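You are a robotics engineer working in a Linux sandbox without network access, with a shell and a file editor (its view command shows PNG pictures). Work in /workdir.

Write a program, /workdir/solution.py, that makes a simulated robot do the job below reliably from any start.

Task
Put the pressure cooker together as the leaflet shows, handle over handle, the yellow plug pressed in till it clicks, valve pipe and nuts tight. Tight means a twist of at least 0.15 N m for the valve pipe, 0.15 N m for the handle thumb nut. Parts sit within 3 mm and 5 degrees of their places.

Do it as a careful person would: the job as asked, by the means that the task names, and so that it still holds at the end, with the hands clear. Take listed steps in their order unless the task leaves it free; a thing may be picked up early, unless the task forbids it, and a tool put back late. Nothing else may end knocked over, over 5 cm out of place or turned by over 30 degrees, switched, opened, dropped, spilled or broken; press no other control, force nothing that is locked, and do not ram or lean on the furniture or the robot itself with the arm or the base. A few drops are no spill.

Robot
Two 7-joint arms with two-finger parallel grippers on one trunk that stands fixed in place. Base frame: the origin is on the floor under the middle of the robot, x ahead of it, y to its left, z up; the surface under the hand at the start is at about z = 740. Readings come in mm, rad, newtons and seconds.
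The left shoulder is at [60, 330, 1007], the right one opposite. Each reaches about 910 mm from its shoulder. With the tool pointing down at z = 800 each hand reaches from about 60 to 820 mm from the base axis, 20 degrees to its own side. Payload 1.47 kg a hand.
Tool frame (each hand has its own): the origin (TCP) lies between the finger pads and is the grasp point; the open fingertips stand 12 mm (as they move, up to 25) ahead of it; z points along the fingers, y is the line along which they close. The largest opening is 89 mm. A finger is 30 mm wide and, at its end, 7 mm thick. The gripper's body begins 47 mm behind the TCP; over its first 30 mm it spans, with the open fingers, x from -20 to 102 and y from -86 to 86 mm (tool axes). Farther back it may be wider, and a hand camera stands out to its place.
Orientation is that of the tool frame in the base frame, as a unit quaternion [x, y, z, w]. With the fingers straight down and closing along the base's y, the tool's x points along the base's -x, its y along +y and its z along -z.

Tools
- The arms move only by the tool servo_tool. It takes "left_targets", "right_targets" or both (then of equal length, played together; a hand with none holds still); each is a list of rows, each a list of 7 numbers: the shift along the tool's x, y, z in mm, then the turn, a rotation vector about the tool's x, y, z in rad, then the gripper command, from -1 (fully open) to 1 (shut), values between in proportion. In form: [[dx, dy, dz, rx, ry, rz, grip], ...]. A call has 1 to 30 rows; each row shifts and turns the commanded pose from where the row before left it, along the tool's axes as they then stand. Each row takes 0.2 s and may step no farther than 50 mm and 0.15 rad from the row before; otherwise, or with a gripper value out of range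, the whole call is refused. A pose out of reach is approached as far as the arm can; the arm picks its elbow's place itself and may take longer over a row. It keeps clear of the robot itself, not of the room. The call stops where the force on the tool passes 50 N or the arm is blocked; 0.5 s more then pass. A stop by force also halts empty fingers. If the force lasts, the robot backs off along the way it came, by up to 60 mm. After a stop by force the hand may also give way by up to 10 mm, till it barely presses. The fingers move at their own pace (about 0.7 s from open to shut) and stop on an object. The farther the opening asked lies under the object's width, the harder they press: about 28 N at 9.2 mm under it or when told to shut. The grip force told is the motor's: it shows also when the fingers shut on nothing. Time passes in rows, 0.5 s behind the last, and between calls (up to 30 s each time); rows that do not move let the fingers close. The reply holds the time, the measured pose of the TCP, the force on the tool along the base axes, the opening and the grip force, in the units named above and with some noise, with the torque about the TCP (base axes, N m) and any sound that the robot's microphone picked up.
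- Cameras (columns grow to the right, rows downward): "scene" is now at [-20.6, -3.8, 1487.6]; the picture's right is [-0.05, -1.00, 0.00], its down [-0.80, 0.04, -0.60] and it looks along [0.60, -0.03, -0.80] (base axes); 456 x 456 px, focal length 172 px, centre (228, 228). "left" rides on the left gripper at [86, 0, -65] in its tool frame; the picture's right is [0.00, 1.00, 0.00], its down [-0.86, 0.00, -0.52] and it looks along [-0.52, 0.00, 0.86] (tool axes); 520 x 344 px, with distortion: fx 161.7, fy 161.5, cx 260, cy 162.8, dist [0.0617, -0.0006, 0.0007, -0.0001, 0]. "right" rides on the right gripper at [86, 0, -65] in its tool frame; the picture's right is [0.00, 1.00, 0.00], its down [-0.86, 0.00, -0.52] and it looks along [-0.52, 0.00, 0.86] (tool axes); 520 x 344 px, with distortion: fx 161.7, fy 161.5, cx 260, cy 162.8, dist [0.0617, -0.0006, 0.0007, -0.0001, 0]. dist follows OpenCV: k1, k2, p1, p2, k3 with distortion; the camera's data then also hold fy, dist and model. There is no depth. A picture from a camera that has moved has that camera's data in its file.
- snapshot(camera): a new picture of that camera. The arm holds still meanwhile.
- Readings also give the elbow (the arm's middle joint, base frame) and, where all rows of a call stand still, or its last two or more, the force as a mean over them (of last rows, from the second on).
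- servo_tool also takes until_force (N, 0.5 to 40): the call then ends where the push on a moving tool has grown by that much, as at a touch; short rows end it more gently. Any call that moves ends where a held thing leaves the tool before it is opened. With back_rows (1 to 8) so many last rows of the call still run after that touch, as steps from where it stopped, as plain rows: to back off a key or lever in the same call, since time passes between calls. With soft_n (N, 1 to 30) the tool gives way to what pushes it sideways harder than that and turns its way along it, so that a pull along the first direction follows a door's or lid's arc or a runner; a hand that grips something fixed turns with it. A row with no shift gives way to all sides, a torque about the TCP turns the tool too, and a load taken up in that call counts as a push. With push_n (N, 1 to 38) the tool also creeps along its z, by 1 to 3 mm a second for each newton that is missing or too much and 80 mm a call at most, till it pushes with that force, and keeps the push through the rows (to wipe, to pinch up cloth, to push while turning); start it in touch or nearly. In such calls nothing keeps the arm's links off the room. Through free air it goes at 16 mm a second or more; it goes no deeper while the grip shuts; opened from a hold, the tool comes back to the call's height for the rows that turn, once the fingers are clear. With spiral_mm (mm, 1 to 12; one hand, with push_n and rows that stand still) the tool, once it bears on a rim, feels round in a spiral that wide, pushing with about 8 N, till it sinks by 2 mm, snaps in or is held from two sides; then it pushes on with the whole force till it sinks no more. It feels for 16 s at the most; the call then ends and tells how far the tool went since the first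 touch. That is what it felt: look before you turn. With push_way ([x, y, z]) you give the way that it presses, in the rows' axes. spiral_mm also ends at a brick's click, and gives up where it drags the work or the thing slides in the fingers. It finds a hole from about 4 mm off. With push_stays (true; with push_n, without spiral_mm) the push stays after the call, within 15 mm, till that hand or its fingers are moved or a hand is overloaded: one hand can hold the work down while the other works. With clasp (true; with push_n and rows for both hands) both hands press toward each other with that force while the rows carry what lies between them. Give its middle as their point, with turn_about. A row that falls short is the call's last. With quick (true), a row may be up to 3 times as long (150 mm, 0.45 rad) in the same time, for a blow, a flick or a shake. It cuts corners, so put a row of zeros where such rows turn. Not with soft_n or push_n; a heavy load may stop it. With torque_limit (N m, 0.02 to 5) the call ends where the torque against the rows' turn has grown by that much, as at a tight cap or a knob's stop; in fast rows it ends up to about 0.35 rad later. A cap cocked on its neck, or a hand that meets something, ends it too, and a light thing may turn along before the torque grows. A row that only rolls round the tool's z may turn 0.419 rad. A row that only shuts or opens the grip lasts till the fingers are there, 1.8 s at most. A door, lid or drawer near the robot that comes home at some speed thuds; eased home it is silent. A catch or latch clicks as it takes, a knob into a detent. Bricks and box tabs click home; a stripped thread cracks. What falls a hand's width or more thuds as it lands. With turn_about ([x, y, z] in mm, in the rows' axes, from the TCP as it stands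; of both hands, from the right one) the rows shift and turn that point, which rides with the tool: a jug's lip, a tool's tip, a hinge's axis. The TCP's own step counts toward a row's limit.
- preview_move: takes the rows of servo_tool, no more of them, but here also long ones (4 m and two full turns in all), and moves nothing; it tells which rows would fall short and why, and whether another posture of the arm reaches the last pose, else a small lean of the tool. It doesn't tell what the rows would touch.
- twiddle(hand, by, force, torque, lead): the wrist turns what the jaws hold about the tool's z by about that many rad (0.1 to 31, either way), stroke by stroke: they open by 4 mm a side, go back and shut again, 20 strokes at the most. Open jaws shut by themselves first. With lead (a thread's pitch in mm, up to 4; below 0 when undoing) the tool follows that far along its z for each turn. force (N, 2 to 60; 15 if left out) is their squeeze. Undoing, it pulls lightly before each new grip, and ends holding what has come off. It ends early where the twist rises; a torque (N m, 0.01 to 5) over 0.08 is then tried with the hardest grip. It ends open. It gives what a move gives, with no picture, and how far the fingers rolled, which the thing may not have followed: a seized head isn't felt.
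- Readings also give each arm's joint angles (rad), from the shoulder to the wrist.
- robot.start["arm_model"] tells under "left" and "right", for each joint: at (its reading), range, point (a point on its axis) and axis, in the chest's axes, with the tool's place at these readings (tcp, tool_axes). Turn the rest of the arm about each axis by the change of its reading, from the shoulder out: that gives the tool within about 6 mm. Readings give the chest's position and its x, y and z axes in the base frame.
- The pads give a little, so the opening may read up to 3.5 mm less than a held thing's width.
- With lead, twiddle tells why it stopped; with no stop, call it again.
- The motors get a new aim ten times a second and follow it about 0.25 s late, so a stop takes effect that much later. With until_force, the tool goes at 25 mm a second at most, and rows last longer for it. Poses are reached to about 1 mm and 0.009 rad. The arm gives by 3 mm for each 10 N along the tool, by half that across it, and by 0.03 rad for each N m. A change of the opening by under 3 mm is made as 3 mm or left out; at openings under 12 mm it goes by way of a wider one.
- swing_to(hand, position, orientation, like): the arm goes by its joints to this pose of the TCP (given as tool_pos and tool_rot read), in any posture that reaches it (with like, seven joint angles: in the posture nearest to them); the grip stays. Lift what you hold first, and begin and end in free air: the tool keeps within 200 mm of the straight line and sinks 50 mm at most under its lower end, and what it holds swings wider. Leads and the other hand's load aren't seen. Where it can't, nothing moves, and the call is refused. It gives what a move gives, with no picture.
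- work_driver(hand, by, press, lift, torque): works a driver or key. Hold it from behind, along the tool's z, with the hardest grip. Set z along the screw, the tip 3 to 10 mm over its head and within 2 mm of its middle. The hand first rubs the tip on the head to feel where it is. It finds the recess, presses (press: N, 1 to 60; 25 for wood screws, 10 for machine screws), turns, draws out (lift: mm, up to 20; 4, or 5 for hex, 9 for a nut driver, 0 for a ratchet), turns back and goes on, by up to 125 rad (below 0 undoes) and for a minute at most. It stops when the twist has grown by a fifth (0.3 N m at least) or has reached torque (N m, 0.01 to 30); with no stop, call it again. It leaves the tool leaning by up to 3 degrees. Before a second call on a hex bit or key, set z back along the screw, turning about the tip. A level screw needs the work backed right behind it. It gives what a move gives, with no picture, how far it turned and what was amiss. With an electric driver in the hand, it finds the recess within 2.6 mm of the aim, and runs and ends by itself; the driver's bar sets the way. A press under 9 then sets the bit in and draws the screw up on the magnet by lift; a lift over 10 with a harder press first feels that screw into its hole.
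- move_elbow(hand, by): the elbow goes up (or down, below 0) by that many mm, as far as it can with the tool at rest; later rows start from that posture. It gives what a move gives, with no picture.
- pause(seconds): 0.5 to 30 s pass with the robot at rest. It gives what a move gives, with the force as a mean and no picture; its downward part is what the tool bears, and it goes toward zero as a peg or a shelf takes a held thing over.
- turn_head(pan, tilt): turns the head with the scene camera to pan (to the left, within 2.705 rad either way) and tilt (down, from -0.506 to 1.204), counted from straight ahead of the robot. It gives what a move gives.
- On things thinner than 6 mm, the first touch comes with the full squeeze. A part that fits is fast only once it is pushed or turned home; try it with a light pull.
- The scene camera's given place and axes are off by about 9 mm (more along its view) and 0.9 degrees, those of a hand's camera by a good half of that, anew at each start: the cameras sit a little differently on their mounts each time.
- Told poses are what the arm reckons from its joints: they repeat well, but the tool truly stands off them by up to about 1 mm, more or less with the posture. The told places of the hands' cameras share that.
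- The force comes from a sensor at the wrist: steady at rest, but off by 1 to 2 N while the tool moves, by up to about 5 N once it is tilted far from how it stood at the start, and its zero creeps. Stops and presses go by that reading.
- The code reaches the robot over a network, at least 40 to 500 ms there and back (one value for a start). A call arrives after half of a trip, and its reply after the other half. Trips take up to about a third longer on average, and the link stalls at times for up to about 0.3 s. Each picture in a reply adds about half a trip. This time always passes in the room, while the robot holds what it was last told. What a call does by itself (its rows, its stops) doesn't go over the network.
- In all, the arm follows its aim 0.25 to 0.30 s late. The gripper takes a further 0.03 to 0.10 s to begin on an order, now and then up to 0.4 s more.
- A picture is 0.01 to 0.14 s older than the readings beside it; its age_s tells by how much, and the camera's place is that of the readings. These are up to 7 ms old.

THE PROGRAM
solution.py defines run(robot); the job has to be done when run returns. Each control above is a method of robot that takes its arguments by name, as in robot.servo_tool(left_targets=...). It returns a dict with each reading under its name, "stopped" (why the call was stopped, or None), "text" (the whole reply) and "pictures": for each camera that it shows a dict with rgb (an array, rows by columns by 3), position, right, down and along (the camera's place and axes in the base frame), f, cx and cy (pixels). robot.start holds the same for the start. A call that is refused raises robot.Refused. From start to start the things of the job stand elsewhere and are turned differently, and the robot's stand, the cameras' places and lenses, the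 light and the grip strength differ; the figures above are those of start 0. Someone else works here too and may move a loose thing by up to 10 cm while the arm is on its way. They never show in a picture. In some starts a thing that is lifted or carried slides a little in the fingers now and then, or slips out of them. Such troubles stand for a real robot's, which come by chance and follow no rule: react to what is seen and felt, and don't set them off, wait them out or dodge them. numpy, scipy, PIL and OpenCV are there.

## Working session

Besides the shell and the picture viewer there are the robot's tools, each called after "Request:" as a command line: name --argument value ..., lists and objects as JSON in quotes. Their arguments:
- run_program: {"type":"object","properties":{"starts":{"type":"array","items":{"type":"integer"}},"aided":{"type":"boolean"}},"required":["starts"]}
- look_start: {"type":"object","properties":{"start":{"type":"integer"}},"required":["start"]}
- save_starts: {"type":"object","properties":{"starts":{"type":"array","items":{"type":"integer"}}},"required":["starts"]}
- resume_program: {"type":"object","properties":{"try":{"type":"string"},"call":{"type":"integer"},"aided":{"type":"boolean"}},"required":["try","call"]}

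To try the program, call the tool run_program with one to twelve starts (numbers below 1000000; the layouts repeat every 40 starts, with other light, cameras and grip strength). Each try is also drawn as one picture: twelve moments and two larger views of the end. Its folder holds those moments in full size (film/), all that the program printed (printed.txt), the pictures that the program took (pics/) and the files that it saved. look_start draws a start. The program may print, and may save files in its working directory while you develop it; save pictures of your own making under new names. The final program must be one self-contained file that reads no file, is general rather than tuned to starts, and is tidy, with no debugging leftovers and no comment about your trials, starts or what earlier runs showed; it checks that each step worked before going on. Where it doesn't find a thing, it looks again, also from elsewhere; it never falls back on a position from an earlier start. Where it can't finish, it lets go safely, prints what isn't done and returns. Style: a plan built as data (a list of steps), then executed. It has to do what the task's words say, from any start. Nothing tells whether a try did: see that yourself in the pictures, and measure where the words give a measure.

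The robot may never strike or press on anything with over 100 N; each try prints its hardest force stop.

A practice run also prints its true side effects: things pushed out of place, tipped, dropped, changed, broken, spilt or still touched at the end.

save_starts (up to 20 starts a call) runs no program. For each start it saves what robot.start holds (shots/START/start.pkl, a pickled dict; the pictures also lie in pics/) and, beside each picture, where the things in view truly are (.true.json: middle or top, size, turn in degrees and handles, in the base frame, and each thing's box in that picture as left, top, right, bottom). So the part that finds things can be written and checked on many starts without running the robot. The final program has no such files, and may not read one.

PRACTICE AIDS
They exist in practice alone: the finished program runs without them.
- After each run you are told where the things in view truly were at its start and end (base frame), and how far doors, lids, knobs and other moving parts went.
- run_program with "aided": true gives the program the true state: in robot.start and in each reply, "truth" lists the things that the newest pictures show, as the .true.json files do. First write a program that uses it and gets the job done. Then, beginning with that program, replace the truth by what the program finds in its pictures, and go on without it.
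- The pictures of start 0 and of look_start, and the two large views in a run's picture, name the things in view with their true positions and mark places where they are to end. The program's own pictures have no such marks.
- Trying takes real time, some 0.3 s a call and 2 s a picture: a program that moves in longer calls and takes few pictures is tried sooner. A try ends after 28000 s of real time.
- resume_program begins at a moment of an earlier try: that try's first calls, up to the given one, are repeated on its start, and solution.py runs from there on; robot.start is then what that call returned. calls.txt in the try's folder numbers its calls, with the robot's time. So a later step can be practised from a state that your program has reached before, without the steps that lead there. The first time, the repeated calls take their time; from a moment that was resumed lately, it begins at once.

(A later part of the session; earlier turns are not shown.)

```bash
cd /workdir && cat src/p_steps.py src/z_plan.py
```

```text
# ---------------------------------------------------------------- the steps

# Where a part goes: x and z of its origin in the frame of what takes it; how high over that it meets the seat's mouth;
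# how far it must then sink to have entered, under what push, with what play and through how wide a funnel; and the
# solids that mark the seat in a picture.
Seat = namedtuple("Seat", "kind x z mouth entry push play funnel mark", defaults=(0, ()))
RIM_SEAT = Seat(LID, 0, LID_SEAT, 12, 9, 5, 2.0)
PLUG_SEAT = Seat(PLUG, SOCKET_X, SOCKET_TOP - 8, 8.3, 4.3, 6, 0.5, 2.8, LID.solids[4:5])
WASHER_SEAT = Seat(WASHER, 0, BOSS_TOP, 11.4, 4, 3, 0.55, 0, LID.solids[2:4])
PIPE_SEAT = Seat(PIPE, 0, BOSS_TOP + 3, 8.4, 2.0, 3, 0.7, 1.8, LID.solids[2:4])
WEIGHT_SEAT = Seat(WEIGHT, 0, BOSS_TOP + 16.7, 15.6, 10, 3, 0.7, 0, (PIPE.body.moved(0, BOSS_TOP + 3),))
HANDLE_SEAT = Seat(HANDLE, 0, BRACKET_TOP, 25, 19, 4, 0.7)
NUT_SEATS = [Seat(NUT, x, BRACKET_TOP + TAB_TOP, 13, 1.2, 2.5, 0.7) for x in STUDS_X]
HANDLE_WAY = rad(120)
STROKE = 4.2
TIGHT = 0.21
# How the left hand keeps the lid from turning: the fingertips' x and z on the lid, the wrist's lean, and the opening.
# The thin bracket is only straddled, since it would creep in a pinch and lift the lid.
BY_BRACKET, BY_HANDLES = (125, 5, rad(20), 29.5), (218, -3, rad(35), 0)


class Job(Hands):
    """The steps of the leaflet. Each looks first, so that it can be tried again after a mishap."""

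    def __init__(self, robot):
        super().__init__(robot)
        self.begun = set()
        self.lid_home = None

    def get_bearings(self):
        """Find the things on the table, and gauge the right camera at the gasket."""
        for shift in STATION_SHIFTS:
            self.survey(shift)
            if len(self.all_of(POT, GASKET, LID)) == 3:
                gasket = self.one(GASKET)
                gasket.pose = Pose(self.gauge(self.arms["right"], gasket.pose.p))
                return
        raise Trouble("pot, lid and gasket were not all found")

    def pot_merit(self, goal):
        """How well both hands can work at the pot and beside it, once it is drawn to goal."""
        start = self.one(POT).pose.p
        trays = [Box(-165, 165, -120, 120, -1, 1).gap(tray.pose.inverse() @ goal.p[None])[0] - 84
                 for tray in self.all_of(*TRAYS)]
        room = trays + [min(apart(thing.middle, goal.p) - 135, from_path(thing.middle, start, goal.p) - 100)
                        for thing in self.all_of(*SMALL) if apart(thing.middle, start) > 95]
        room += [apart(thing.middle, goal @ (X * 220)) - 110 for thing in self.all_of(HANDLE)]
        room += [self.arms[side].slack(Pose(goal @ vec(x, 0, 240), pointing_down(np.pi)))
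                 for side, x in (("left", 0), ("right", STUDS_X[1]))]
        return -1 if min(trays) < 3 else 500 - norm(np.minimum(np.array(room) - 25, 0)) - 0.04 * abs(goal.p[1] + 20)

    def stand_pot(self):
        """Draw the pot to where both hands reach all of it."""
        x = max(540, self.one(TRAYS[0]).pose.p[0] - 105)
        grips = [Grip(Pose((185, 0, 128), pointing_down(yaw)), 60, 27.5) for yaw in (0, np.pi)]
        grips += [Grip(upright(np.zeros(3), at) @ Pose((87, 0, 127), pointing_down(yaw)), 50, 14.3)
                  for at in degrees(30, 330, 15) for yaw in (np.pi / 2, -np.pi / 2)]
        places = [upright((x, y, TABLE), HANDLE_WAY) for y in range(-160, 141, 10)]
        for _ in range(4):
            pot = self.find(POT)
            goal = best(places, self.pot_merit, "there is no room for the pot")
            if (abs(pot.pose.p[0] - x) < 15 and abs(wrap(goal.yaw - pot.pose.yaw)) < rad(12)
                    and self.pot_merit(pot.pose) > self.pot_merit(goal) - 8):
                return
            self.drag(pot, grips, goal)
        raise Trouble("the pot did not come to its place")

    def lay_gasket(self):
        """Lay the gasket round the pot's lip, and again if it has come to lie askew."""
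        arm = self.arms["right"]
        for _ in range(4):
            pot, gasket = self.find(POT), self.find(GASKET)
            seat = Pose(pot.pose.p + Z * FLANGE)
            off = seat.inverse() @ gasket.pose
            if norm(off.p[:2]) < 3.5 and abs(off.p[2]) < 2 and off.tilt < rad(1.5):
                self.fitted.append(GASKET)
                pot.mounted = (GASKET.body.moved(0, FLANGE),)
                return
            move = seat.shifted(Z * 20) @ gasket.pose.inverse()
            grips = [Grip(gasket.pose @ upright(Z * z, at) @ tips_at(X * 89.6, pointing_down(yaw), 8.3), 30, 8.3)
                     for z in (0.5, 2.5) for at in degrees(0, 345, 15) for yaw in (np.pi / 2, -np.pi / 2)]
            self.pick(arm, gasket, self.grip_for(arm, gasket, grips, move))
            self.carry(seat.shifted(Z * 35), pot)
            arm.settle(seat.shifted(Z * 12) @ self.load.held.inverse())
            arm.touch(-Z * 14, 3)
            self.let_go(arm, 20)
            self.put(GASKET, seat)
        raise Trouble("the gasket does not lie in its place")

    def gauge_left(self):
        """Gauge the left camera at the gasket on the pot, and look over the table anew."""
        self.gauge(self.arms["left"], self.one(POT).pose.p + Z * FLANGE)
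        self.survey()

    def pick_lid(self, arm, lid, goal):
        """Take the lid by its boss, so that it can be set down at goal."""
        grips = [Grip(lid.pose @ tips_at(Z * 23, pointing_down(yaw), 27.9), 56, 27.9) for yaw in degrees(0, 345, 15)]
        self.pick(arm, lid, self.grip_for(arm, lid, grips, goal @ lid.pose.inverse()))

    def note_lid_left(self):
        """Note the lid where it has left the fingers: on the pot, if that stands under it."""
        arm, lid, _, held = self.load
        pose, pot = arm.tool @ held, self.one(POT).pose
        on_pot = apart(pose.p, pot.p) < 50
        p = pot.p + Z * LID_SEAT if on_pot else self.on_floor(pose.p)
        self.things.append(Thing(LID, upright(p, pose.yaw), lid.mounted))
        if on_pot:
            self.fitted.append(LID)
            self.begun.add(RIM_SEAT)

    def set_lid(self):
        """Lower the lid over the gasket."""
        arm = self.arms["left"]
        if LID not in self.fitted:
            pot = self.find(POT, arm)
            lid = self.find(LID, arm)
            seat, self.lid_home = pot.pose.shifted(Z * LID_SEAT), lid.pose
            self.pick_lid(arm, lid, seat)
            self.carry(seat.shifted(Z * 36), pot)
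            self.insert(seat, RIM_SEAT)
            self.note_lid_left()
            self.let_go(arm, 56)

    def lid_is_askew(self):
        """Look at the lid from three sides. Tells whether it rides on the pot's lip."""
        arm, lid = self.arms["left"], self.one(LID)
        pose, share = spot_tilt(self.look_round(arm, lid.pose.p + Z * 15), lid)
        if share < 0.35 or (pose.tilt < rad(2.5) and pose.p[2] < TABLE + LID_SEAT + 2.5):
            return False
        lid.pose = pose
        return True

    def mend_lid(self):
        """Where the lid has come askew, lift it off, put pot and gasket right, and set it on again."""
        if LID in self.fitted and self.lid_is_askew():
            arm, lid = self.arms["left"], self.one(LID)
            home = upright(self.lid_home.p, lid.pose.yaw)
            self.fitted.remove(LID)
            self.pick_lid(arm, lid, home)
            self.lay_down(home)
            self.fitted.remove(GASKET)
            self.one(POT).mounted = ()
        if GASKET not in self.fitted:
            self.survey()
            self.stand_pot()
            self.lay_gasket()
        if LID not in self.fitted:
            self.set_lid()
            self.line_up()

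    def recover(self):
        """Back off after a mishap, and see that it has not upset the lid."""
        if self.load and self.load.thing.kind is LID and not self.is_held():
            self.note_lid_left()
        self.back_off()
        if RIM_SEAT in self.begun:
            self.mend_lid()

    def find_pot_handle(self, arm):
        """See which way the pot's handle points under the lid. The more it has turned, the clearer it has to show."""
        pot = self.one(POT)
        for side in (None, *(pot.pose.yaw + degrees(0, 270, 90))):
            if side is not None:
                self.look_over(arm, pot.pose.p + Z * LIP + 55 * toward(side), 215, side + np.pi / 2)
            pose, score = spot_turn(self.view, pot, pot.pose, self.covers(pot), 0.03)
            if score > np.interp(abs(wrap(pose.yaw - pot.pose.yaw)), (0, rad(25)), (0.165, 0.24)):
                pot.pose = fit([self.view], POT.solids[2:], pose, vec(0, 0, 0, 0, 0, 0.1), covers=self.covers(pot))[0]
                return pot.pose.yaw
        raise Trouble("the pot's handle does not show")

    def line_up(self, within=rad(2.5)):
        """Turn the lid till its bracket stands over the pot's handle."""
        arm = self.arms["right"]
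        grips = [Grip(tips_at(vec(122, 0, 10), pointing_down(yaw), 26), 46, 26) for yaw in (0, np.pi)]
        for _ in range(4):
            lid = self.find(LID, arm)
            yaw = self.find_pot_handle(arm)
            if abs(wrap(yaw - lid.pose.yaw)) < within:
                return
            self.drag(lid, grips, upright(lid.pose.p, yaw))
        raise Trouble("the lid did not come round")

    def sight(self, arm, seat):
        """Look down on the seat. Returns the pose that the part is to have there."""
        lid = self.one(LID)
        at = vec(np.mean(STUDS_X) if seat is HANDLE_SEAT else seat.x, 0, seat.z + seat.mouth)
        for _ in range(2):
            view = self.look_across(arm, lid, lid.pose @ at, 135)
            if self.track(view, lid, True) < 15:
                pose = lid.pose
                if seat.mark:
                    pose = fit([view], seat.mark, pose, LEVEL, (1.5, 1.2), [(lid.solids, pose)])[0]
                return pose @ Pose((seat.x, 0, seat.z))
            self.find(LID, arm)
        raise Trouble(f"the seat of the {seat.kind.name} does not show")

    def bears(self, seat):
        """Whether the part shows on its seat, once it has been brought there."""
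        if seat not in self.begun:
            return False
        lid = self.find(LID, self.arms["right"])
        return coverage(self.view, seat.kind, lid.pose @ Pose((seat.x, 0, seat.z))) > 0.5

    def mount(self, seat):
        """Note that the part now belongs to the lid."""
        lid, solids = self.one(LID), tuple(solid.moved(seat.x, seat.z) for solid in seat.kind.solids)
        if solids[0] not in lid.mounted:
            lid.mounted += solids
            self.fitted.append(seat.kind)

    def place(self, seat, roll=None):
        """Fetch a small part and set it on its seat, at about this roll of the wrist. Returns the arm that holds it."""
        kind = seat.kind
        p = self.sight(self.arms["right"], seat).p
        self.fetch(kind)
        arm, held = self.load.arm, self.load.held

        def merit(pose):
            goal = pose @ held.inverse()
            room = self.fitness(arm, goal.shifted(Z * (seat.mouth + 10)), kind.width + 12)
            if goal.R[2, 2] > -0.8:
                return room if room < 0 else room + 1 + np.cos(arm.roll(goal))
            return room if room < 0 else room + 1 + np.cos(goal.yaw if roll is None else arm.roll(goal) - roll)

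        poses = [upright(p, yaw) for yaw in degrees(0, 350, 10)]
        pose = best(poses, merit, f"there is no room to set the {kind.name} down")
        self.carry(pose.shifted(Z * (seat.mouth + 14)), self.one(LID))
        self.begun.add(seat)
        self.insert(pose, seat)
        return arm

    def put_on(self, seat):
        """Set a small part on its seat, unless it is there already."""
        if not self.bears(seat):
            self.let_go(self.place(seat), seat.kind.width + 12)
            if not self.bears(seat):
                raise Trouble(f"the {seat.kind.name} is not on its seat")
        self.mount(seat)

    def feel_top(self, arm, pose, kind):
        """Set the shut fingers on top of the part that should be at pose. Returns by how much it stands higher."""
        tops = [tips_at(pose @ (Z * kind.height), pointing_down(pose.yaw + side * np.pi / 2), 0) for side in (1, -1)]
        top = min(tops, key=lambda top: abs(arm.roll(top)))
        arm.set_opening(0)
        self.travel(arm, top.shifted(Z * 14))
        arm.settle(arm.aim, 0.6)
        arm.touch(-Z * 21, 4)
        return arm.tool.p[2] - top.p[2]

    def press_home(self, seat):
        """Press the part till it clicks."""
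        arm = self.arms["right"]
        proud = self.feel_top(arm, self.sight(arm, seat), seat.kind) - arm.tool.p[2]
        arm.follow([arm.aim] * 12, push_n=37)
        arm.ease()
        proud += arm.tool.p[2]
        self.let_go(arm, 40)
        if abs(proud) > (2.5 if arm.clicks else 1):
            raise Trouble(f"the {seat.kind.name} is not home")
        print(f"The {seat.kind.name} is home, and its click was {'heard' if arm.clicks else 'not heard'}.")

    def hold_handles(self, x, z, lean, opening):
        """Close the left hand round the lid's bracket or the handles, with the wrist leaning outward."""
        arm = self.arms["left"]
        pose = self.one(LID).pose @ tips_at(vec(x, 0, z), pointing_down(np.pi, -lean), 27)
        arm.set_opening(FULL_OPENING)
        arm.move(pose @ Pose(-Z * 130), pose @ Pose(-Z * 65))
        if arm.touch(pose.p - arm.aim.p, 6, 5):
            raise Trouble("the fingers met something on their way to the handles")
        arm.set_opening(opening)
        if abs(arm.opening - max(opening, 27)) > 2.5:
            raise Trouble("the fingers missed the handles")

    def leave_handles(self):
        arm = self.arms["left"]
        arm.set_opening(60)
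        arm.move(arm.aim @ Pose(-Z * 100))
        self.park(arm)

    def screw_grip(self, seat, p, yaw=None):
        """The right hand's pose on a threaded part at p; where no yaw is given, rolled back for a full stroke."""
        yaw = self.arms["right"].bearing(p) + np.pi + STROKE / 2 if yaw is None else yaw
        z = TABLE + LID_SEAT + seat.z + seat.kind.body.low + 3
        return tips_at(vec(*p[:2], z), pointing_down(yaw), seat.kind.width)

    def take_hold(self, seat, grip):
        """Close the right hand on a part that is on its thread."""
        arm = self.arms["right"]
        arm.settle(grip, 0.7)
        arm.set_opening(0)
        if abs(arm.opening - seat.kind.width) > 2.5:
            if 3 < arm.opening < 10:
                self.begun.remove(seat)  # the fingers hold the bare thread
            raise Trouble(f"the fingers missed the {seat.kind.name} on its thread")

    def stroke(self, seat, push):
        """Turn the part as far as the wrist goes, and let go. Tells whether the twist rose on the way."""
        arm = self.arms["right"]
        risen = arm.spin(STROKE / 2 - arm.roll(arm.aim), 0.2, torque_limit=0.08, push_n=push)["stopped"]
        arm.ease()
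        arm.set_opening(seat.kind.width + 9)
        return bool(risen)

    def run_down(self, seat, push):
        """Look where the part is and give it up to three strokes. Tells whether the twist has risen."""
        arm, risen = self.arms["right"], False
        grip = self.screw_grip(seat, self.sight(arm, seat).p)
        arm.set_opening(seat.kind.width + 9)
        self.travel(arm, grip.shifted(Z * 35))
        for _ in range(3):
            if not risen:
                arm.spin(-STROKE / 2 - arm.roll(arm.aim), 0.4)
                self.take_hold(seat, grip)
                risen = self.stroke(seat, push)
        arm.move(arm.aim.shifted(Z * 35))
        return risen

    def wring(self, seat, grip):
        """Turn the part in small steps till it is tight or the wrist has gone far enough. Returns the twist reached."""
        arm, twist = self.arms["right"], 0
        arm.move(grip)
        zero = arm.twist()
        self.take_hold(seat, grip)
        for _ in range(6):
            if twist <= TIGHT:
                twist = arm.creep(0.08) - zero
        arm.set_opening(seat.kind.width + 9)
        return twist

    def tighten(self, seat, hold):
        """Wring the part while the left hand holds the cooker. Tells whether the wrist feels it tight."""
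        arm, twist = self.arms["right"], 0
        pose = self.sight(arm, seat)
        if wrap(pose.yaw - HANDLE_WAY) > rad(13):  # farther round than the left wrist rolls
            self.line_up(rad(6))
            pose = self.sight(arm, seat)
        grip = self.screw_grip(seat, pose.p, pose.yaw + 0.25)
        self.travel(arm, grip.shifted(Z * 35))
        self.hold_handles(*hold)
        for _ in range(3):
            if twist <= TIGHT:
                twist = self.wring(seat, grip)
        print(f"The {seat.kind.name} has taken a twist of {twist:.2f} N m.")
        self.leave_handles()
        arm.move(arm.aim.shifted(Z * 35))
        return twist > TIGHT

    def screw_on(self, seat, push, hold):
        """Set the part on its thread, turn it down and tighten it."""
        kind = seat.kind
        if seat not in self.begun:
            arm = self.place(seat, -STROKE / 2)
            if arm.side == "right" and arm.tool.R[2, 2] < -0.99:
                self.stroke(seat, push)
            self.let_go(arm, kind.width + 9)
        else:
            self.line_up(rad(6))
        if not any(self.run_down(seat, push) and self.tighten(seat, hold) for _ in range(8)):
            raise Trouble(f"the {kind.name} did not get tight")
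        arm = self.arms["right"]
        proud = self.feel_top(arm, self.sight(arm, seat), kind)
        self.let_go(arm, 40)
        if abs(proud) > 2.5:
            raise Trouble(f"the {kind.name} is not down on its seat")
        self.mount(seat)

    def is_upturned(self, handle):
        """Feel for the step between the handle's tab and its bar, which its underside lacks."""
        arm, heights = self.nearest_arm(handle.middle), []
        for x in (138, 164):
            heights.append(self.feel_top(arm, handle.pose @ Pose(X * x), HANDLE))
            arm.move(arm.aim.shifted(Z * 18))
        if heights[1] < -5:
            raise Trouble("the handle is no longer where it was seen")
        return heights[1] - heights[0] < 2.5

    def turn_over(self, handle):
        """Pass the upturned handle from hand to hand, and lay it on the other tray the right way up."""
        giver = self.nearest_arm(handle.middle)
        taker = self.other_arm(giver)
        grips = [Grip(handle.pose @ tips_at(vec(x, 0, z), pointing_down(yaw), 27), 46, 27)
                 for x, z, yaw in product((185, 210), (4, 9.8), (0, np.pi))]
        grip = self.grip_for(giver, handle, grips, Pose())
        held = tips_at(vec(122, 0, 2), handle.pose.R.T @ grip.pose.R, 27).inverse()
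        tray = self.one(TRAYS[taker.side == "left"]).pose
        homes = [tray @ upright((x, y, TRAY_FLOOR), yaw) @ Pose(-X * 158)
                 for x, y, yaw in product(range(-100, 101, 25), range(-75, 76, 25), degrees(0, 270, 90))]

        def merit(home):
            room = [separation(HANDLE.solids, home, other.solids, other.pose) / 2
                    for other in self.all_of(*TRAYS, RESTS, *SMALL)]
            return min(*room, 2 * self.fitness(taker, home @ held.inverse(), grip.opening))

        home = best(homes, merit, "there is no room to lay the handle down")
        handle.pose = handle.pose @ Pose(Z * HANDLE.height, turn(X * np.pi))
        self.pick(giver, handle, grip)
        self.hand_over(held)
        handle.pose = home
        self.lay_down(home)

    def right_handle(self):
        """Find the handle, and see that it lies the right way up."""
        for _ in range(3):
            handle = self.find(HANDLE)
            if not self.is_upturned(handle):
                return handle
            self.turn_over(handle)
        raise Trouble("the handle does not lie the right way up")

    def set_handle(self):
        """Lower the lid handle over the two studs."""
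        if not self.bears(HANDLE_SEAT):
            arm = self.nearest_arm(self.right_handle().middle)
            pose = self.sight(arm, HANDLE_SEAT)
            handle = self.find(HANDLE)
            grips = [Grip(handle.pose @ tips_at(vec(x, 0, z), pointing_down(yaw), 27.5), 46, 27.5)
                     for x, z in ((122, 2), (145, 2), (168, 2), (168, 9.8)) for yaw in (0, np.pi)]
            self.pick(arm, handle, self.grip_for(arm, handle, grips, pose.shifted(Z * 20) @ handle.pose.inverse()))
            self.carry(pose.shifted(Z * 42), self.one(LID))
            self.begun.add(HANDLE_SEAT)
            self.insert(pose, HANDLE_SEAT)
            self.let_go(arm, 46)
            if not self.bears(HANDLE_SEAT):
                raise Trouble("the handle is not on its seat")
        self.mount(HANDLE_SEAT)

    def clear_hands(self):
        for arm in self.arms.values():
            self.park(arm)


# ---------------------------------------------------------------- the plan

PLAN = [
    ("find the things", Job.get_bearings),
    ("stand the pot within reach", Job.stand_pot),
    ("lay the gasket on the pot", Job.lay_gasket),
    ("gauge the left camera", Job.gauge_left),
    ("set the lid on", Job.set_lid),
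    ("turn the lid's bracket over the pot's handle", Job.line_up),
    ("set the plug in its socket", Job.put_on, PLUG_SEAT),
    ("press the plug home", Job.press_home, PLUG_SEAT),
    ("put the washer on", Job.put_on, WASHER_SEAT),
    ("screw the valve pipe tight", Job.screw_on, PIPE_SEAT, 8, BY_BRACKET),
    ("see that the lid still sits true", Job.mend_lid),
    ("turn the lid back over the pot's handle", Job.line_up),
    ("put the weight on", Job.put_on, WEIGHT_SEAT),
    ("put the lid handle on", Job.set_handle),
    ("screw the inner thumb nut tight", Job.screw_on, NUT_SEATS[0], 3, BY_HANDLES),
    ("screw the outer thumb nut tight", Job.screw_on, NUT_SEATS[1], 2, BY_HANDLES),
    ("see that the weight is still on", Job.put_on, WEIGHT_SEAT),
    ("see that handle stands over handle", Job.line_up),
    ("take the hands away", Job.clear_hands),
]
TRIES = 6


def attempt(job, name, action, *details):
    """Carry out one step; after a mishap, back off and try again. Tells whether it is done."""
    for tried in range(TRIES):
        try:
            if tried:
                job.recover()
            action(job, *details)
            return True
        except Trouble as trouble:
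            print(f"{name}: {trouble}")
    return False


def run(robot):
    job = Job(robot)
    for index, step in enumerate(PLAN):
        if not attempt(job, *step):
            attempt(job, "let go", Job.back_off)
            attempt(job, *PLAN[-1])
            print("Not done:", "; ".join(name for name, *_ in PLAN[index:-1]))
            return
    print("The pressure cooker is put together.")
```

```bash
cd /workdir && cat src/m_arm.py; grep -n "fell short" runs/062_start20/log.txt runs/062_start20/printed.txt | head
```

```text
# ---------------------------------------------------------------- arms

DOWN = np.diag([-1.0, 1.0, -1.0])
STIFFNESS = 1.5
SHOULDERS = {"left": vec(60, 330, 1007), "right": vec(60, -330, 1007)}


class Trouble(Exception):
    """A step did not go as it should."""


def pointing_down(yaw, lean=0.0):
    """Tool axes with the camera looking toward yaw, and the fingers down but swung by lean to the camera's side."""
    return turn(Z * yaw) @ DOWN @ turn(Y * lean)


def camera_at(eye, yaw, lean=0.0):
    """The tool pose that puts the camera at eye."""
    axes = pointing_down(yaw, lean)
    return Pose(eye - axes @ CAMERAS["right"].p, axes)


class Arm:
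    """One arm: its readings, the pose last commanded, and moves in base coordinates."""

    def __init__(self, robot, readings, side):
        self.robot, self.readings, self.side = robot, readings, side
        self.shoulder, self.sense = SHOULDERS[side], 1 if side == "right" else -1
        self.aim, self.grip = self.tool, -1.0
        self.mount, self.clicks = np.zeros(6), 0

    def read(self, name):
        return np.array(self.readings[f"{self.side}_{name}"], float)

    @property
    def tool(self):
        return Pose(self.read("tool_pos"), Rotation.from_quat(self.read("tool_rot")).as_matrix())

    @property
    def opening(self):
        return float(self.read("gripper_width"))

    def call(self, name, **options):
        """Use one of the robot's controls, and keep the readings of its reply."""
        try:
            reply = getattr(self.robot, name)(**options)
        except self.robot.Refused as refusal:
            raise Trouble(f"the robot refused: {refusal}")
        self.readings.update(reply)
        self.clicks += "snap" in str(reply.get("heard"))
        return reply

    def bearing(self, p):
        return heading(p - self.shoulder)

    def roll(self, pose):
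        """The last joint's angle at this pose, from the middle of its range, with the elbow up."""
        return wrap(self.bearing(pose.p) - heading(pose.R[:, 1]) - np.pi / 2)

    def slack(self, pose):
        """How far the arm is from being stretched out at this pose."""
        axis = pose.R[:, 2]
        wrist = pose.p - 247 * axis - self.shoulder
        return 648 - norm(wrist - 76 * unit(wrist - axis * (wrist @ axis)))

    def within_reach(self, pose):
        """The pose, drawn in toward the shoulder if the arm would be stretched out there."""
        inward = -toward(self.bearing(pose.p))
        poses = [pose.shifted(inward * by) for by in range(0, 200, 5)]
        return next((near for near in poses if self.slack(near) > 5), pose)

    def is_at(self, pose):
        off = pose.inverse() @ self.tool
        return norm(off.p) < 5 and norm(rotvec(off.R)) < 0.06

    def is_plain(self):
        """Whether the elbow is up and the wrist is bent the usual way."""
        joints = self.read("joint angles")
        return max(abs(self.sense * joints[0] - self.bearing(self.tool.p)), abs(joints[4])) < 1.5 and joints[5] > 0

    def way_between(self, start, goal, step):
        """Poses along the straight way to goal, rolling the way that the last joint allows."""
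        normal = np.cross(start.R[:, 2], goal.R[:, 2])
        swing = unit(normal) * np.arctan2(norm(normal), start.R[:, 2] @ goal.R[:, 2])
        twist = heading((start.R.T @ turn(-swing) @ goal.R)[:, 0])
        plain = start.R[2, 2] < -0.85 and self.is_plain()
        joint = self.sense * self.read("joint angles")[6] if plain else self.roll(start)
        wanted = self.roll(goal) - joint - wrap(self.bearing(goal.p) - self.bearing(start.p))
        twist = wanted + wrap(twist - wanted)
        count = int(np.ceil(max(norm(goal.p - start.p) / step, np.hypot(norm(swing), twist) / 0.14, 1)))
        return [Pose(start.p + s * (goal.p - start.p), turn(s * swing) @ start.R @ turn(Z * s * twist))
                for s in np.arange(1, count + 1) / count]

    def follow(self, poses, **options):
        """Go through the poses, one row each. Returns the last reply."""
        for first in range(0, len(poses), 30):
            rows = []
            for pose in poses[first:first + 30]:
                change, self.aim = self.aim.inverse() @ pose, pose
                rows.append([float(v) for v in (*change.p, *rotvec(change.R), self.grip)])
            reply = self.call("servo_tool", **{f"{self.side}_targets": rows}, **options)
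            if reply["stopped"] or not (options or self.is_at(self.aim)):
                self.aim = self.tool
                break
            off = self.aim.inverse() @ self.tool
            self.aim = self.tool if options else self.aim.nudged(0.25 * np.r_[off.p, rotvec(off.R)])
        return reply

    def approach(self, *goals, step=45.0):
        """Go through free air by way of the goals, as far as the arm reaches."""
        poses = [self.aim]
        for goal in goals:
            poses += self.way_between(poses[-1], goal, step)
        stopped = self.follow(poses[1:])["stopped"]
        if stopped:
            raise Trouble(f"the {self.side} arm did not get through: {stopped}")

    def move(self, *goals, step=45.0):
        self.approach(*goals, step=step)
        if not self.is_at(goals[-1]):
            raise Trouble(f"the {self.side} arm fell short")

    def swing(self, goal):
        """Go to goal by the joints, into the plain posture with the elbow up. Tells whether there was a way."""
        like = vec(self.sense * self.bearing(goal.p), 0, 0, 1.9, 0, 1.3, self.sense * self.roll(goal))
        self.approach(self.aim.shifted(Z * 60))
        try:
            self.call("swing_to", hand=self.side, position=self.within_reach(goal.shifted(Z * 60)).p.tolist(),
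                      orientation=Rotation.from_matrix(goal.R).as_quat().tolist(), like=like.tolist())
        except Trouble:
            return False
        self.aim = self.tool
        self.approach(goal)
        return True

    def set_opening(self, opening):
        self.grip = float(np.clip(1 - 2 * opening / FULL_OPENING, -1, 1))
        return self.follow([self.aim])

    def settle(self, goal, within=0.4):
        """Go to goal, and correct a few times for what the arm stays off it sideways."""
        self.move(goal)
        for _ in range(4):
            off = (goal.p - self.tool.p) * (1, 1, 0)
            if norm(off) < within:
                break
            self.follow([self.aim.shifted(0.8 * off)])

    def touch(self, way, force, step=1.5):
        """Go along way till the push has grown by force. Tells whether it has."""
        reply = self.follow(self.way_between(self.aim, self.aim.shifted(way), step), until_force=force)
        return bool(reply["stopped"])

    def spin(self, angle, step, **options):
        """Roll about the tool's z, by step in each row."""
        angles = np.linspace(0, angle, int(np.ceil(abs(angle) / step)) + 1)[1:]
        return self.follow([self.aim @ upright(np.zeros(3), angle) for angle in angles], **options)

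    def creep(self, angle):
        """Roll by one small step. Returns the torque on the tool about the vertical."""
        self.spin(angle, angle)
        return self.read("wrist_torque")[2]

    def ease(self):
        """Take off the push that a pressing call has left."""
        for _ in range(4):
            push = self.read("force")[2]
            if push < 1.5:
                break
            self.follow([self.aim.shifted(Z * push / STIFFNESS)])
        self.aim = self.tool

    def rest(self):
        """Let the arm come to rest."""
        self.call("pause", seconds=0.5)

    def twist(self):
        """The torque on the tool about the vertical, as a mean of a few readings."""
        torques = []
        for _ in range(3):
            self.rest()
            torques.append(self.read("wrist_torque")[2])
        return float(np.mean(torques))

    def look(self):
        """A view from the hand, once it has come to rest."""
        self.rest()
        picture = self.robot.snapshot(camera=self.side)["pictures"][self.side]
        return View(picture, self.mount, self.side, self.opening)
runs/062_start20/log.txt:170: 300.3  !!!!! set the plug in its socket Trouble('the right arm fell short')
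runs/062_start20/log.txt:215: 387.9  !!!!! set the plug in its socket Trouble('the right arm fell short')
runs/062_start20/printed.txt:1:set the plug in its socket: the right arm fell short
runs/062_start20/printed.txt:2:set the plug in its socket: the right arm fell short
```

```bash
cd /workdir && cat src/n_bench.py
```

```text
# ---------------------------------------------------------------- the bench: what is where, and how to get there

PARKING = {"left": vec(400, 450, 1020), "right": vec(400, -450, 1020)}
STATIONS = (("left", vec(620, 330, 1120)), ("right", vec(620, -320, 1120)), ("right", vec(640, 0, 1150)))
STATION_SHIFTS = (vec(0, 0, 0), vec(-90, 70, -20), vec(70, -70, -20))
GAUGE_VIEWS = ((110, (-40, 0, 0)), (250, (-40, 0, 0)),
               (180, (-120, 70, 10)), (180, (-120, -70, 10)), (180, (-100, 0, 90)))
MOST_ROLL = 2.35


def best(options, merit, lack):
    """The option of the highest merit, which must not be below zero."""
    merits = [merit(option) for option in options]
    if not merits or max(merits) < 0:
        raise Trouble(lack)
    return options[int(np.argmax(merits))]


def apart(p, q):
    return float(norm((p - q)[:2]))


def from_path(p, a, b):
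    """The level distance of p from the straight way between a and b."""
    way = (b - a)[:2]
    return apart(p, a + (b - a) * np.clip((p - a)[:2] @ way / (way @ way + 1e-9), 0, 1))


class Bench:
    """The two arms, and the things on the table as last seen."""

    def __init__(self, robot):
        readings = dict(robot.start)
        self.arms = {side: Arm(robot, readings, side) for side in SHOULDERS}
        self.things = []
        self.fitted = []
        self.barred = []
        self.doubted = []
        self.load = None
        self.view = None

    def all_of(self, *kinds):
        return [thing for thing in self.things if thing.kind in kinds]

    def one(self, kind):
        return next(iter(self.all_of(kind)), None)

    def put(self, kind, pose):
        """Note the pose of a thing of which there is only one."""
        if self.one(kind) is None:
            self.things.append(Thing(kind, pose))
        self.one(kind).pose = pose

    def covers(self, but=None):
        return [(thing.solids, thing.pose) for thing in self.all_of(POT, LID) if thing is not but]

    def on_floor(self, p):
        """The point under p on the table, a tray or the washer's stand."""
        on_tray = any((np.abs(tray.pose.inverse() @ p)[:2] < (163, 113)).all() for tray in self.all_of(*TRAYS))
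        on_stand = any(apart(rests.pose @ WASHER_STAND, p) < 11 for rests in self.all_of(RESTS))
        return vec(p[0], p[1], TABLE + TRAY_FLOOR * on_tray + STAND * on_stand)

    def is_open_table(self, p):
        """Whether what shows at p can be a loose part, rather than a mirror image in the pot or a printed picture."""
        return (all(apart(p, pot.pose.p) > 95 for pot in self.all_of(POT))
                and all(LEAFLET.solids[0].gap((p - leaflet.pose.p)[None]) > 15 for leaflet in self.all_of(LEAFLET)))

    # Room for the hand

    def is_barred(self, pose):
        """Whether a grip at about this pose has failed before."""
        return any(norm(pose.p - other.p) < 15 and norm(rotvec(other.R.T @ pose.R)) < 0.6 for other in self.barred)

    def fitness(self, arm, pose, opening, but=None):
        """Up to 10: how well the arm reaches pose and the hand has room there. Below zero it does not."""
        merit = min(10, arm.slack(pose) / 3, 20 * (MOST_ROLL - abs(arm.roll(pose))))
        if self.is_barred(pose):
            merit = min(merit, 0.1)
        hand = hand_solids(opening) + CAMERA_AND_WRIST
        for thing in self.things:
            if merit > 0 and thing is not but and apart(thing.middle, pose.p) < 330:
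                merit = min(merit, separation(hand, pose, thing.solids, thing.pose, 12.0) - 1.5)
        return merit

    def nearest_arm(self, p):
        return self.arms["left" if p[1] > 170 else "right"]

    def other_arm(self, arm):
        return self.arms["left" if arm.side == "right" else "right"]

    def bulk(self, arm, pose):
        """How far the hand at pose, with what it holds, reaches below the TCP and sideways."""
        pts = np.array([vec(0, 0, -28 if pose.R[2, 2] < -0.85 else -50), vec(105, 0, 0)])
        if self.load and self.load.arm is arm:
            pts = np.r_[pts, (pose @ self.load.held) @ wireframe(self.load.thing.solids) - pose.p]
        return -pts[:, 2].min(), norm(pts[:, :2], axis=1).max()

    def travel(self, arm, goal, alone=True):
        """Bring the hand to goal over all that lies between; if it is to be alone there, the other hand makes way."""
        if alone and apart(self.other_arm(arm).aim.p, goal.p) < 480:
            self.park(self.other_arm(arm))
        start, level = arm.aim, TABLE + 60
        if apart(start.p, goal.p) < 25 and norm(rotvec(start.R.T @ goal.R)) < 0.15:
            return arm.move(goal)
        hang, radius = np.maximum(self.bulk(arm, start), self.bulk(arm, goal))
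        pot = self.one(POT)
        if pot is None or any(from_path(pot.pose @ (X * x), start.p, goal.p) < reach + radius
                              for x, reach in ((0, 110), (150, 30), (220, 30))):
            level = 10 + max([TABLE + 130] + [(pose @ wireframe(solids))[:, 2].max() for solids, pose in self.covers()])
        up, over = (arm.within_reach(pose.shifted(Z * max(level + hang - pose.p[2], 0))) for pose in (start, goal))
        arm.approach(*((up, over) if arm.is_plain() else (up,)))
        if not (arm.is_at(over) or arm.swing(over)):
            arm.approach(over)
            if not (arm.is_at(over) or arm.swing(over)):
                raise Trouble(f"the {arm.side} arm finds no way")
        if norm(over.p - goal.p) > 0 or not arm.is_at(goal):
            arm.move(goal)

    def park(self, arm):
        if norm(arm.aim.p - PARKING[arm.side]) > 10:
            arm.approach(arm.aim.shifted(Z * max(990 - arm.aim.p[2], 0)), Pose(PARKING[arm.side], pointing_down(np.pi)))

    # Looking

    def look_over(self, arm, p, height, yaw=np.pi):
        """A view down on p, as near to this height and yaw as the hand finds room."""
        def pose_of(option):
            more, turned, lean = option
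            return camera_at(p + Z * (height + more) - toward(yaw + turned) * (20 - height * np.tan(lean)),
                             yaw + turned, lean)

        options = sorted(product((0, 30, 60, 120), degrees(-180, 150, 30), (0, rad(25))),
                         key=lambda option: option[0] + 20 * abs(option[1]) + 150 * option[2])
        for pose in map(pose_of, options):
            if self.fitness(arm, pose, arm.opening) > 5:
                self.travel(arm, pose)
                self.view = arm.look()
                return self.view
        raise Trouble("there is no room to look from")

    def note_small_parts(self, view, within):
        """Put what the view shows of the small parts in place of what was known there."""
        found = small_parts(view, self.on_floor, self.covers(), within)
        for thing in self.all_of(*SMALL):
            in_sight = apart(thing.middle, view.camera.p) < within - 10 and view.shows(
                circle(thing.middle, 24)[0], self.covers()).all()
            if in_sight or any(apart(thing.middle, other.middle) < 16 for other in found):
                self.things.remove(thing)
        found = [thing for thing in found if self.is_open_table(thing.middle)]
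        self.things += found
        return found

    def survey(self, shift=STATION_SHIFTS[0]):
        """Look over the whole table, and note all that is not yet part of the cooker."""
        views = []
        for side, eye in STATIONS:
            self.travel(self.arms[side], camera_at(eye + shift, np.pi, rad(20)))
            views.append(self.arms[side].look())
        left, right, middle = views

        def note(kind, findings, least):
            pose, merit = max(findings, key=lambda finding: finding[1])
            if merit > least:
                self.put(kind, pose)

        if LID in self.fitted:
            pose, score = spot_round(middle, LID, TABLE + LID_SEAT)
            if score > 0.2 and apart(pose.p, self.one(LID).pose.p) > 20:
                self.put(LID, pose)
                self.one(POT).pose.p = pose.p - Z * LID_SEAT
        else:
            note(POT, [spot_round(middle, POT, TABLE)], 0.2)
            note(LID, [spot_round(left, LID, TABLE + TRAY_FLOOR, self.covers(self.one(LID)))], 0.2)
        if GASKET not in self.fitted:
            heights = TABLE + vec(TRAY_FLOOR + STAND, FLANGE)
            note(GASKET, [spot_gasket(view, z) for view in (right, middle) for z in heights], 0.4)
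        for tray, view, kind in zip(TRAYS, (right, left), (GASKET, LID)):
            if self.one(tray):
                self.put(tray, spot_tray(view, tray, self.one(tray).pose.p, 12, self.covers()))
            elif self.one(kind):
                self.put(tray, spot_tray(view, tray, self.one(kind).pose.p - X * 45, 100, self.covers()))
        if self.one(TRAYS[0]):
            self.put(RESTS, self.one(TRAYS[0]).pose)
        if all(map(self.one, TRAYS)):
            self.put(LEAFLET, Pose(np.mean([tray.pose.p for tray in self.all_of(*TRAYS)], 0)))
        if HANDLE not in self.fitted:
            note(HANDLE, [spot_handle(view, self.on_floor, self.covers()) for view in views], 0.1)
        for view in (left, middle, right):
            self.note_small_parts(view, 330)

    def track(self, view, thing, all_round=False):
        """Correct the thing's pose from a close view; with all_round, that of a pot or lid which may have been moved.

        Returns how far it stands or is turned from where it was thought to be; endlessly far if it does not show.
        """
        covers, pivot = self.covers(thing) * (LID not in self.fitted), X * 158 * (thing.kind is HANDLE)
        if thing.kind is GASKET:
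            pose, misfit = fit_ring([view], thing.pose, False)
            shows = misfit < 0.6
        elif all_round:
            pose = thing.pose
            for span, step in ((108, 3), (4, 1)):
                pose = search(view, on_axis(thing.solids), [pose], span, step, covers, 250)[0]
            pose, score = spot_turn(view, thing, pose, covers, 0.06)
            pose, share = fit([view], thing.solids, pose, LEVEL_TURNED, covers=covers)
            shows = share > 0.42 and score > 0.1
        else:
            turned = [thing.pose @ upright(pivot, yaw) @ Pose(-pivot) for yaw in degrees(-8, 8, 2)]
            pose = search(view, thing.solids, turned, 7.5, 1.25, covers, 250)[0]
            pose, share = fit([view], thing.solids, pose, LEVEL_TURNED, covers=covers, pivot=pivot)
            shows = share > 0.35
        if not shows:
            return np.inf
        moved = max(apart(pose @ pivot, thing.pose @ pivot), 50 * abs(wrap(pose.yaw - thing.pose.yaw)) * all_round)
        thing.pose = pose
        if thing.kind is LID and LID in self.fitted:
            self.one(POT).pose = Pose(pose.p - Z * LID_SEAT, self.one(POT).pose.R)
        return moved

    def look_across(self, arm, thing, p, height):
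        """A view down on p with the thing's length across the picture, where it is widest."""
        yaws = thing.pose.yaw + vec(1, -1) * np.pi / 2
        return self.look_over(arm, p, height, min(yaws, key=lambda yaw: abs(arm.roll(Pose(p, pointing_down(yaw))))))

    def look_round(self, arm, p):
        """Views down on p from three sides."""
        return [self.look_over(arm, p - 55 * toward(yaw), 180, yaw) for yaw in arm.bearing(p) + np.pi + vec(2, -2, 0)]

    def inspect_small(self, arm, thing):
        """Look at a small part from above and from the side."""
        p, thing.inspected = thing.middle, True
        views = [self.look_over(arm, p, 135)]
        thing = min(self.note_small_parts(views[0], 150), key=lambda other: apart(other.middle, p), default=None)
        if thing is None or apart(thing.middle, p) > 20:
            return None
        poses = [arm.aim @ Pose((0, side, -height)) for height in (0, 35) for side in (-105, 105)]
        poses = [pose for pose in poses if self.fitness(arm, pose, arm.opening) > 5 and not any(
            hidden(*cover, circle(thing.middle, 20)[0], (pose @ CAMERAS[arm.side]).p).any() for cover in self.covers())]
        if poses:
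            self.travel(arm, poses[0])
            views.append(arm.look())
        seen = identify(views, self.on_floor(thing.middle), thing.kind.tint)
        thing.kind, thing.pose, thing.inspected = seen.kind, seen.pose, True
        return thing

    def inspect(self, arm, thing):
        """Look closely at the thing. Returns it as it is seen now, or None."""
        if thing.kind in SMALL:
            return self.inspect_small(arm, thing)
        if thing.kind is GASKET:
            pose, misfit = fit_ring(self.look_round(arm, thing.middle), thing.pose, True)
            thing.pose = pose if misfit < 0.6 else thing.pose
            return thing if misfit < 0.6 else None
        if thing.kind is HANDLE:
            view = self.look_across(arm, thing, thing.middle, 190)
            thing.pose = spot_handle(view, self.on_floor, self.covers())[0] or thing.pose
        else:
            view = self.look_across(arm, thing, thing.pose @ vec(55, 0, LIP if thing.kind is POT else 15), 200)
        return thing if self.track(view, thing, thing.kind in (POT, LID)) < 25 else None

    def find(self, kind, arm=None):
        """A thing of this kind, freshly seen from near. Where it is not found, the table is looked over anew."""
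        for shift in (*STATION_SHIFTS, None):
            for _ in range(5 if kind in SMALL else 2):
                alike = [thing for thing in self.all_of(*SMALL) if thing.kind.tint is kind.tint and not thing.inspected]
                thing = self.one(kind) or next(iter(alike), None)
                thing = thing and self.inspect(arm or self.nearest_arm(thing.middle), thing)
                if thing and thing.kind is kind:
                    return thing
            if shift is not None:
                self.survey(shift)
        raise Trouble(f"the {kind.name} was not found")

    def gauge(self, arm, ring):
        """Find how the hand's camera truly sits, from five views of the gasket at ring. Returns its place."""
        views = []
        for yaw, offset in GAUGE_VIEWS:
            poses = [Pose(ring + Z * height + offset, pointing_down(rad(yaw))) for height in range(85, 200, 20)]
            self.travel(arm, next((pose for pose in poses if self.fitness(arm, pose, arm.opening) > 8), poses[-1]))
            views.append(arm.look())
        mount, ring, misfit = solve_mount(views, ring)
        if misfit > 0.4:
            raise Trouble("the views of the gasket do not agree")
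        arm.mount = mount
        return ring
```

```bash
cd /workdir && sed -n '158,172p;203,217p' runs/062_start20/log.txt | sed -e 's/  */ /g; s/, /,/g' | cut -c1-230
```

```text
 272.2 small nut[522.1,-315.5,752.0]t0 nut[475.8,-289.5,752.0]t180 plug[516.7,-183.4,751.9]t90
 277.8 look #40 right [448.8,-291.9,823.2] y0.1 t180 w 20.1 | nut[479,-286,752]y-81t0 nut[523,-316,752]y126t0
 277.8 identify plug [520.6,-174.6,751.9] y-115.7 t90 [ 516.4 -183.3 751.9]
 277.8 < find plug [520.6,-174.6,751.9] y-115.7 t90
 277.8 > take right plug [520.6,-174.6,751.9] y-115.7 t90 ([508.3,-200.2,770.8] y-115.7 t172,31.80,15.80)
 279.6 . right {} [ 448.9 -291.8 823.2] F [-0.2 -0.6 0.3] Tz 0.0 w 32.0 
 286.0 look #41 right [508.6,-199.9,802.9] y-115.8 t172 w 32.0 | plug[518,-184,752]y156t90 nut[479,-286,752]y-81t0
 286.0 coverage 0.87
 288.1 . right {'until_force': 5} [ 508.9 -200. 773.4] F [ 0. -0.5 0. ] Tz 0.01 w 32.0 
 290.6 . right {'until_force': 3} [ 508. -200.2 769.8] F [-0.3 -0.5 0.2] Tz 0.0 w 32.0 stopped in row 4 (right hand): the force on the tool changed by as muc 
 291.7 . right {} [ 508.3 -200.4 770.3] F [ 0.4 -1.2 1.5] Tz -0.02 w 15.1 
 291.7 < take [-25.7,0.0,22.3] y0.2 t98
 300.3 !!!!! set the plug in its socket Trouble('the right arm fell short')
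 300.3 > recover
 300.3 > back_off
 357.2 look #46 right [449.5,-184.2,820.6] y0.2 t180 w 31.6 | plug[518,-185,752]y154t90
 357.2 small nut[522.1,-315.1,752.0]t0 nut[475.9,-289.1,752.0]t180 plug[516.8,-183.8,751.9]t90
 362.6 look #47 right [448.7,-289.1,820.8] y0.2 t180 w 31.6 | nut[479,-286,752]y-81t0 nut[523,-316,752]y126t0
 362.6 identify plug [521.1,-174.9,751.9] y-117.5 t90 [ 516.6 -183.5 751.9]
 362.6 < find plug [521.1,-174.9,751.9] y-117.5 t90
 362.6 > take right plug [521.1,-174.9,751.9] y-117.5 t90 ([507.9,-200.1,770.8] y-117.5 t172,31.80,15.80)
 370.6 look #48 right [508.3,-199.9,802.6] y-117.6 t172 w 31.6 | plug[518,-185,752]y154t90 nut[479,-286,752]y-81t0
 370.6 coverage 0.91
 372.7 . right {'until_force': 5} [ 507.5 -199.9 773. ] F [-0.3 -0.8 -0.2] Tz 0.01 w 31.6 
 378.3 . right {'until_force': 3} [ 509.1 -200.6 769.9] F [-0.1 -0.6 0.3] Tz 0.0 w 31.6 stopped in row 4 (right hand): the force on the tool changed by as muc 
 379.6 . right {} [ 508.8 -200.4 770.3] F [ 0.1 -1.1 0.6] Tz 0.01 w 15.1 
 379.6 < take [-25.5,0.0,22.2] y0.3 t98
 387.9 !!!!! set the plug in its socket Trouble('the right arm fell short')
 387.9 > recover
 387.9 > back_off
```

```bash
cd /workdir && cat src/dbg.py | sed -n 1,107p | cut -c1-200; ls runs/062_start20; awk '{print}' runs/062_start20/calls.txt | awk '$0 ~ /29[0-9]\.|30[0-3]\./' | cut -c1-260 | head -20
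```

```text
# ======================================================= development only
import os, pickle, re, time, functools, traceback
np.set_printoptions(precision=1,suppress=True,linewidth=200)
SHORT={'small pressure cooker pot':'pot','lid gasket':'gasket','small pressure cooker lid':'lid','valve washer':'washer','valve weight':'weight','lid handle':'handle','safety plug':'plug','valve pipe'
LOG=open('log.txt','w'); STATE={'n':0,'job':None,'depth':0,'truth':[]}
def log(*a):
    j=STATE['job']; t=j.arms['left'].readings.get('t',0) if j else 0
    print(f"{t:6.1f}"+' '*(1+STATE['depth']),*a,file=LOG,flush=True)
def pp(P): return f"{P.p.round(1).tolist()} y{np.degrees(P.yaw):.1f} t{np.degrees(P.tilt):.0f}"
def show(v):
    if isinstance(v,Pose): return pp(v)
    if isinstance(v,Arm): return v.side
    if isinstance(v,Thing): return v.kind.name+' '+pp(v.pose)
    if isinstance(v,Kind): return v.name
    if isinstance(v,View): return f"#{getattr(v,'n','?')}"
    if type(v).__name__=='Seat': return 'seat '+v.kind.name
    if isinstance(v,list) and len(v)>1: return '[..]'
    if isinstance(v,(tuple,list)): return '('+', '.join(map(show,v))+')'
    if isinstance(v,(float,np.floating)): return f"{v:.2f}"
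    if isinstance(v,dict): return 'reply'
    return str(v)
def trace(cls,*names):
    for name in names:
        if not hasattr(cls,name): continue
        def make(f,name):
            @functools.wraps(f)
            def g(self,*a,**k):
                log('>',name,*map(show,a)); STATE['depth']+=1
                try: r=f(self,*a,**k)
                except Exception as e:
                    STATE['depth']-=1; log('!',name,repr(e)); raise
                STATE['depth']-=1
                if r is not None: log('<',name,show(r))
                return r
            return g
        setattr(cls,name,make(getattr(cls,name),name))
def _look(self):
    self.call('pause',seconds=0.5); r=self.robot.snapshot(camera=self.side); p=dict(r['pictures'][self.side]); STATE['n']+=1; n=STATE['n']
    p.update(opening=self.opening,tool=(self.tool.p,self.tool.R),mount=self.mount,side=self.side)
    j=STATE['job']; p['things']=[(t.kind.name,t.pose.p,t.pose.R,[tuple(s) for s in t.mounted]) for t in j.things]; p['fitted']=[k.name for k in j.fitted]
    p['load']=j.load and (j.load.thing.kind.name,j.load.held.p,j.load.held.R); p['joints']=self.read('joint angles')
    p['where']=[f.name for f in traceback.extract_stack() if f.name not in('g','_look','run','_run')][-4:]
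    pickle.dump((p,r.get('truth')),open(f'v{n:03d}.pkl','wb')); STATE['truth']=r.get('truth') or []
    v=View(p,self.mount,self.side,self.opening); v.n=n
    near=[f"{SHORT[t['name']]}{[int(c) for c in t['centre']]}y{t['yaw']:.0f}t{t['tilt']:.0f}" for t in STATE['truth'] if t['name'] in SHORT and norm(vec(*t['centre'])-self.tool.p)<120]
    log(f'look #{n}',self.side,pp(self.tool),'w',self.opening,'|',' '.join(near).replace(', ',','))
    return v
Arm.look=_look
_call=Arm.call
def _logged(self,name,**o):
    r=_call(self,name,**o); opts={k:v for k,v in o.items() if 'targets' not in k} if name!='swing_to' else 'swung'
    if name!='pause' and (opts or any(f.name=='tighten' for f in traceback.extract_stack()[-8:]) and self.grip>.9 or r['stopped'] or r.get('heard') or STATE.get('grip')!=(self.side,self.grip)):
        log('.',self.side,opts,self.tool.p,'F',self.read('force'),'Tz',self.read('wrist_torque')[2],'w',self.opening,(r['stopped'] or '')[:70],('HEARD '+str(r['heard'])) if r.get('heard') else '')
    STATE['grip']=(self.side,self.grip)
    return r
Arm.call=_logged
_fit=fit
def fit(*a,**k):
    r=_fit(*a,**k)
    if traceback.extract_stack(limit=2)[0].name not in('spot_handle','<listcomp>','rated','spot_tilt','note_slide'): log('fit',pp(r[0]),f'share {r[1]:.2f}')
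    return r
_fit_ring=fit_ring
def fit_ring(*a,**k):
    r=_fit_ring(*a,**k); log('fit_ring',pp(r[0]),f'{np.degrees(r[0].tilt):.1f}',f'misfit {r[1]:.2f}'); return r
_small=small_parts
def small_parts(*a,**k):
    r=_small(*a,**k); log('small',' '.join(f"{t.kind.name}{t.middle.round(1).tolist()}t{np.degrees(t.pose.tilt):.0f}" for t in r)); return r
_identify=identify
def identify(*a):
    r=_identify(*a); log('identify',show(r),r.middle); return r
_coverage=coverage
def coverage(*a,**k):
    r=_coverage(*a,**k)
    if a[1] is not POT: log(f'coverage {r:.2f}')
    return r
trace(Job,'survey','find','gauge','take','make_room','insert','sight','recover','feel_top','tighten','run_down','hold_handles','nudge_gasket','line_up','drag','lay_down','bears','lid_is_askew','mend_l
trace(Arm,'swing')
_spot_turn=spot_turn
def spot_turn(*a,**k):
    r=_spot_turn(*a,**k); log(f'spot_turn {np.degrees(r[0].yaw):.0f} score {r[1]:.2f}'); return r
_init=Job.__init__
def _job(self,robot): _init(self,robot); STATE['job']=self
Job.__init__=_job
ALL_SEATS=[PLUG_SEAT,WASHER_SEAT,PIPE_SEAT,WEIGHT_SEAT,HANDLE_SEAT,*NUT_SEATS,RIM_SEAT]
def _step(name,f):
    def g(job,*a):
        log('=====',name); STATE['depth']=0
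        pickle.dump(dict(things=[(t.kind.name,t.pose.p,t.pose.R,[tuple(s) for s in t.mounted]) for t in job.things],fitted=[k.name for k in job.fitted],mounts={s:a.mount for s,a in job.arms.items()},b
        try: return f(job,*a)
        except Exception as e:
            log('!!!!!',name,repr(e)); raise
    return g
PLAN[:]=[(s[0],_step(s[0],s[1]),*s[2:]) for s in PLAN]
def resume(folder,index):
    """continue from the saved state before plan step index"""
    st=pickle.load(open(f'/workdir/runs/{folder}/state_{index}.pkl','rb')); del PLAN[:index]; STATE['first']=index
    kinds={k.name:k for k in (*TRAYS,RESTS,LEAFLET,POT,GASKET,LID,HANDLE,*SMALL)}
    def _job(self,robot):
        if 'left_tool_pos' not in robot.start: robot.start.update(robot.pause(seconds=.5))
        _init(self,robot); STATE['job']=self
        self.things=[Thing(kinds[n],Pose(p,R),tuple((Tube if len(s)==5 else Box)(*s) for s in m)) for n,p,R,m in st['things']]
        self.fitted=[kinds[n] for n in st['fitted']]; self.begun={ALL_SEATS[i] for i in st['begun']}
        if LID in self.fitted: self.begun.add(RIM_SEAT); self.lid_home=next(Pose(p,R) for n,p,R,m in pickle.load(open(f'/workdir/runs/{folder}/state_4.pkl','rb'))['things'] if n=='lid')
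        for s,a in self.arms.items(): a.mount=st['mounts'][s]; a.grip=float(np.clip(1-2*a.opening/88.8,-1,1))
    Job.__init__=_job
calls.txt
film
film.png
log.txt
pics
printed.txt
solution.py
state_0.pkl
state_1.pkl
state_2.pkl
state_3.pkl
state_4.pkl
state_5.pkl
state_6.pkl
state_6.pkl.again
state_7.pkl
state_8.pkl
state_9.pkl
v001.pkl
v002.pkl
v003.pkl
v004.pkl
v005.pkl
v006.pkl
v007.pkl
v008.pkl
v009.pkl
v010.pkl
v011.pkl
v012.pkl
v013.pkl
v014.pkl
v015.pkl
v016.pkl
v017.pkl
v018.pkl
v019.pkl
v020.pkl
v021.pkl
v022.pkl
v023.pkl
v024.pkl
v025.pkl
v026.pkl
v027.pkl
v028.pkl
v029.pkl
v030.pkl
v031.pkl
v032.pkl
v033.pkl
v034.pkl
v035.pkl
v036.pkl
v037.pkl
v038.pkl
v039.pkl
v040.pkl
v041.pkl
v042.pkl
v043.pkl
v044.pkl
v045.pkl
v046.pkl
v047.pkl
v048.pkl
v049.pkl
v050.pkl
v051.pkl
v052.pkl
v053.pkl
v054.pkl
v055.pkl
v056.pkl
v057.pkl
v058.pkl
v059.pkl
v060.pkl
v061.pkl
v062.pkl
v063.pkl
v064.pkl
v065.pkl
v066.pkl
v067.pkl
v068.pkl
v069.pkl
v070.pkl
v071.pkl
v072.pkl
v073.pkl
178 290.6 s servo_tool
179 291.7 s servo_tool
180 292.9 s servo_tool
181 299.0 s servo_tool
182 300.3 s servo_tool
183 301.9 s servo_tool
184 302.7 s servo_tool
185 303.7 s servo_tool
```

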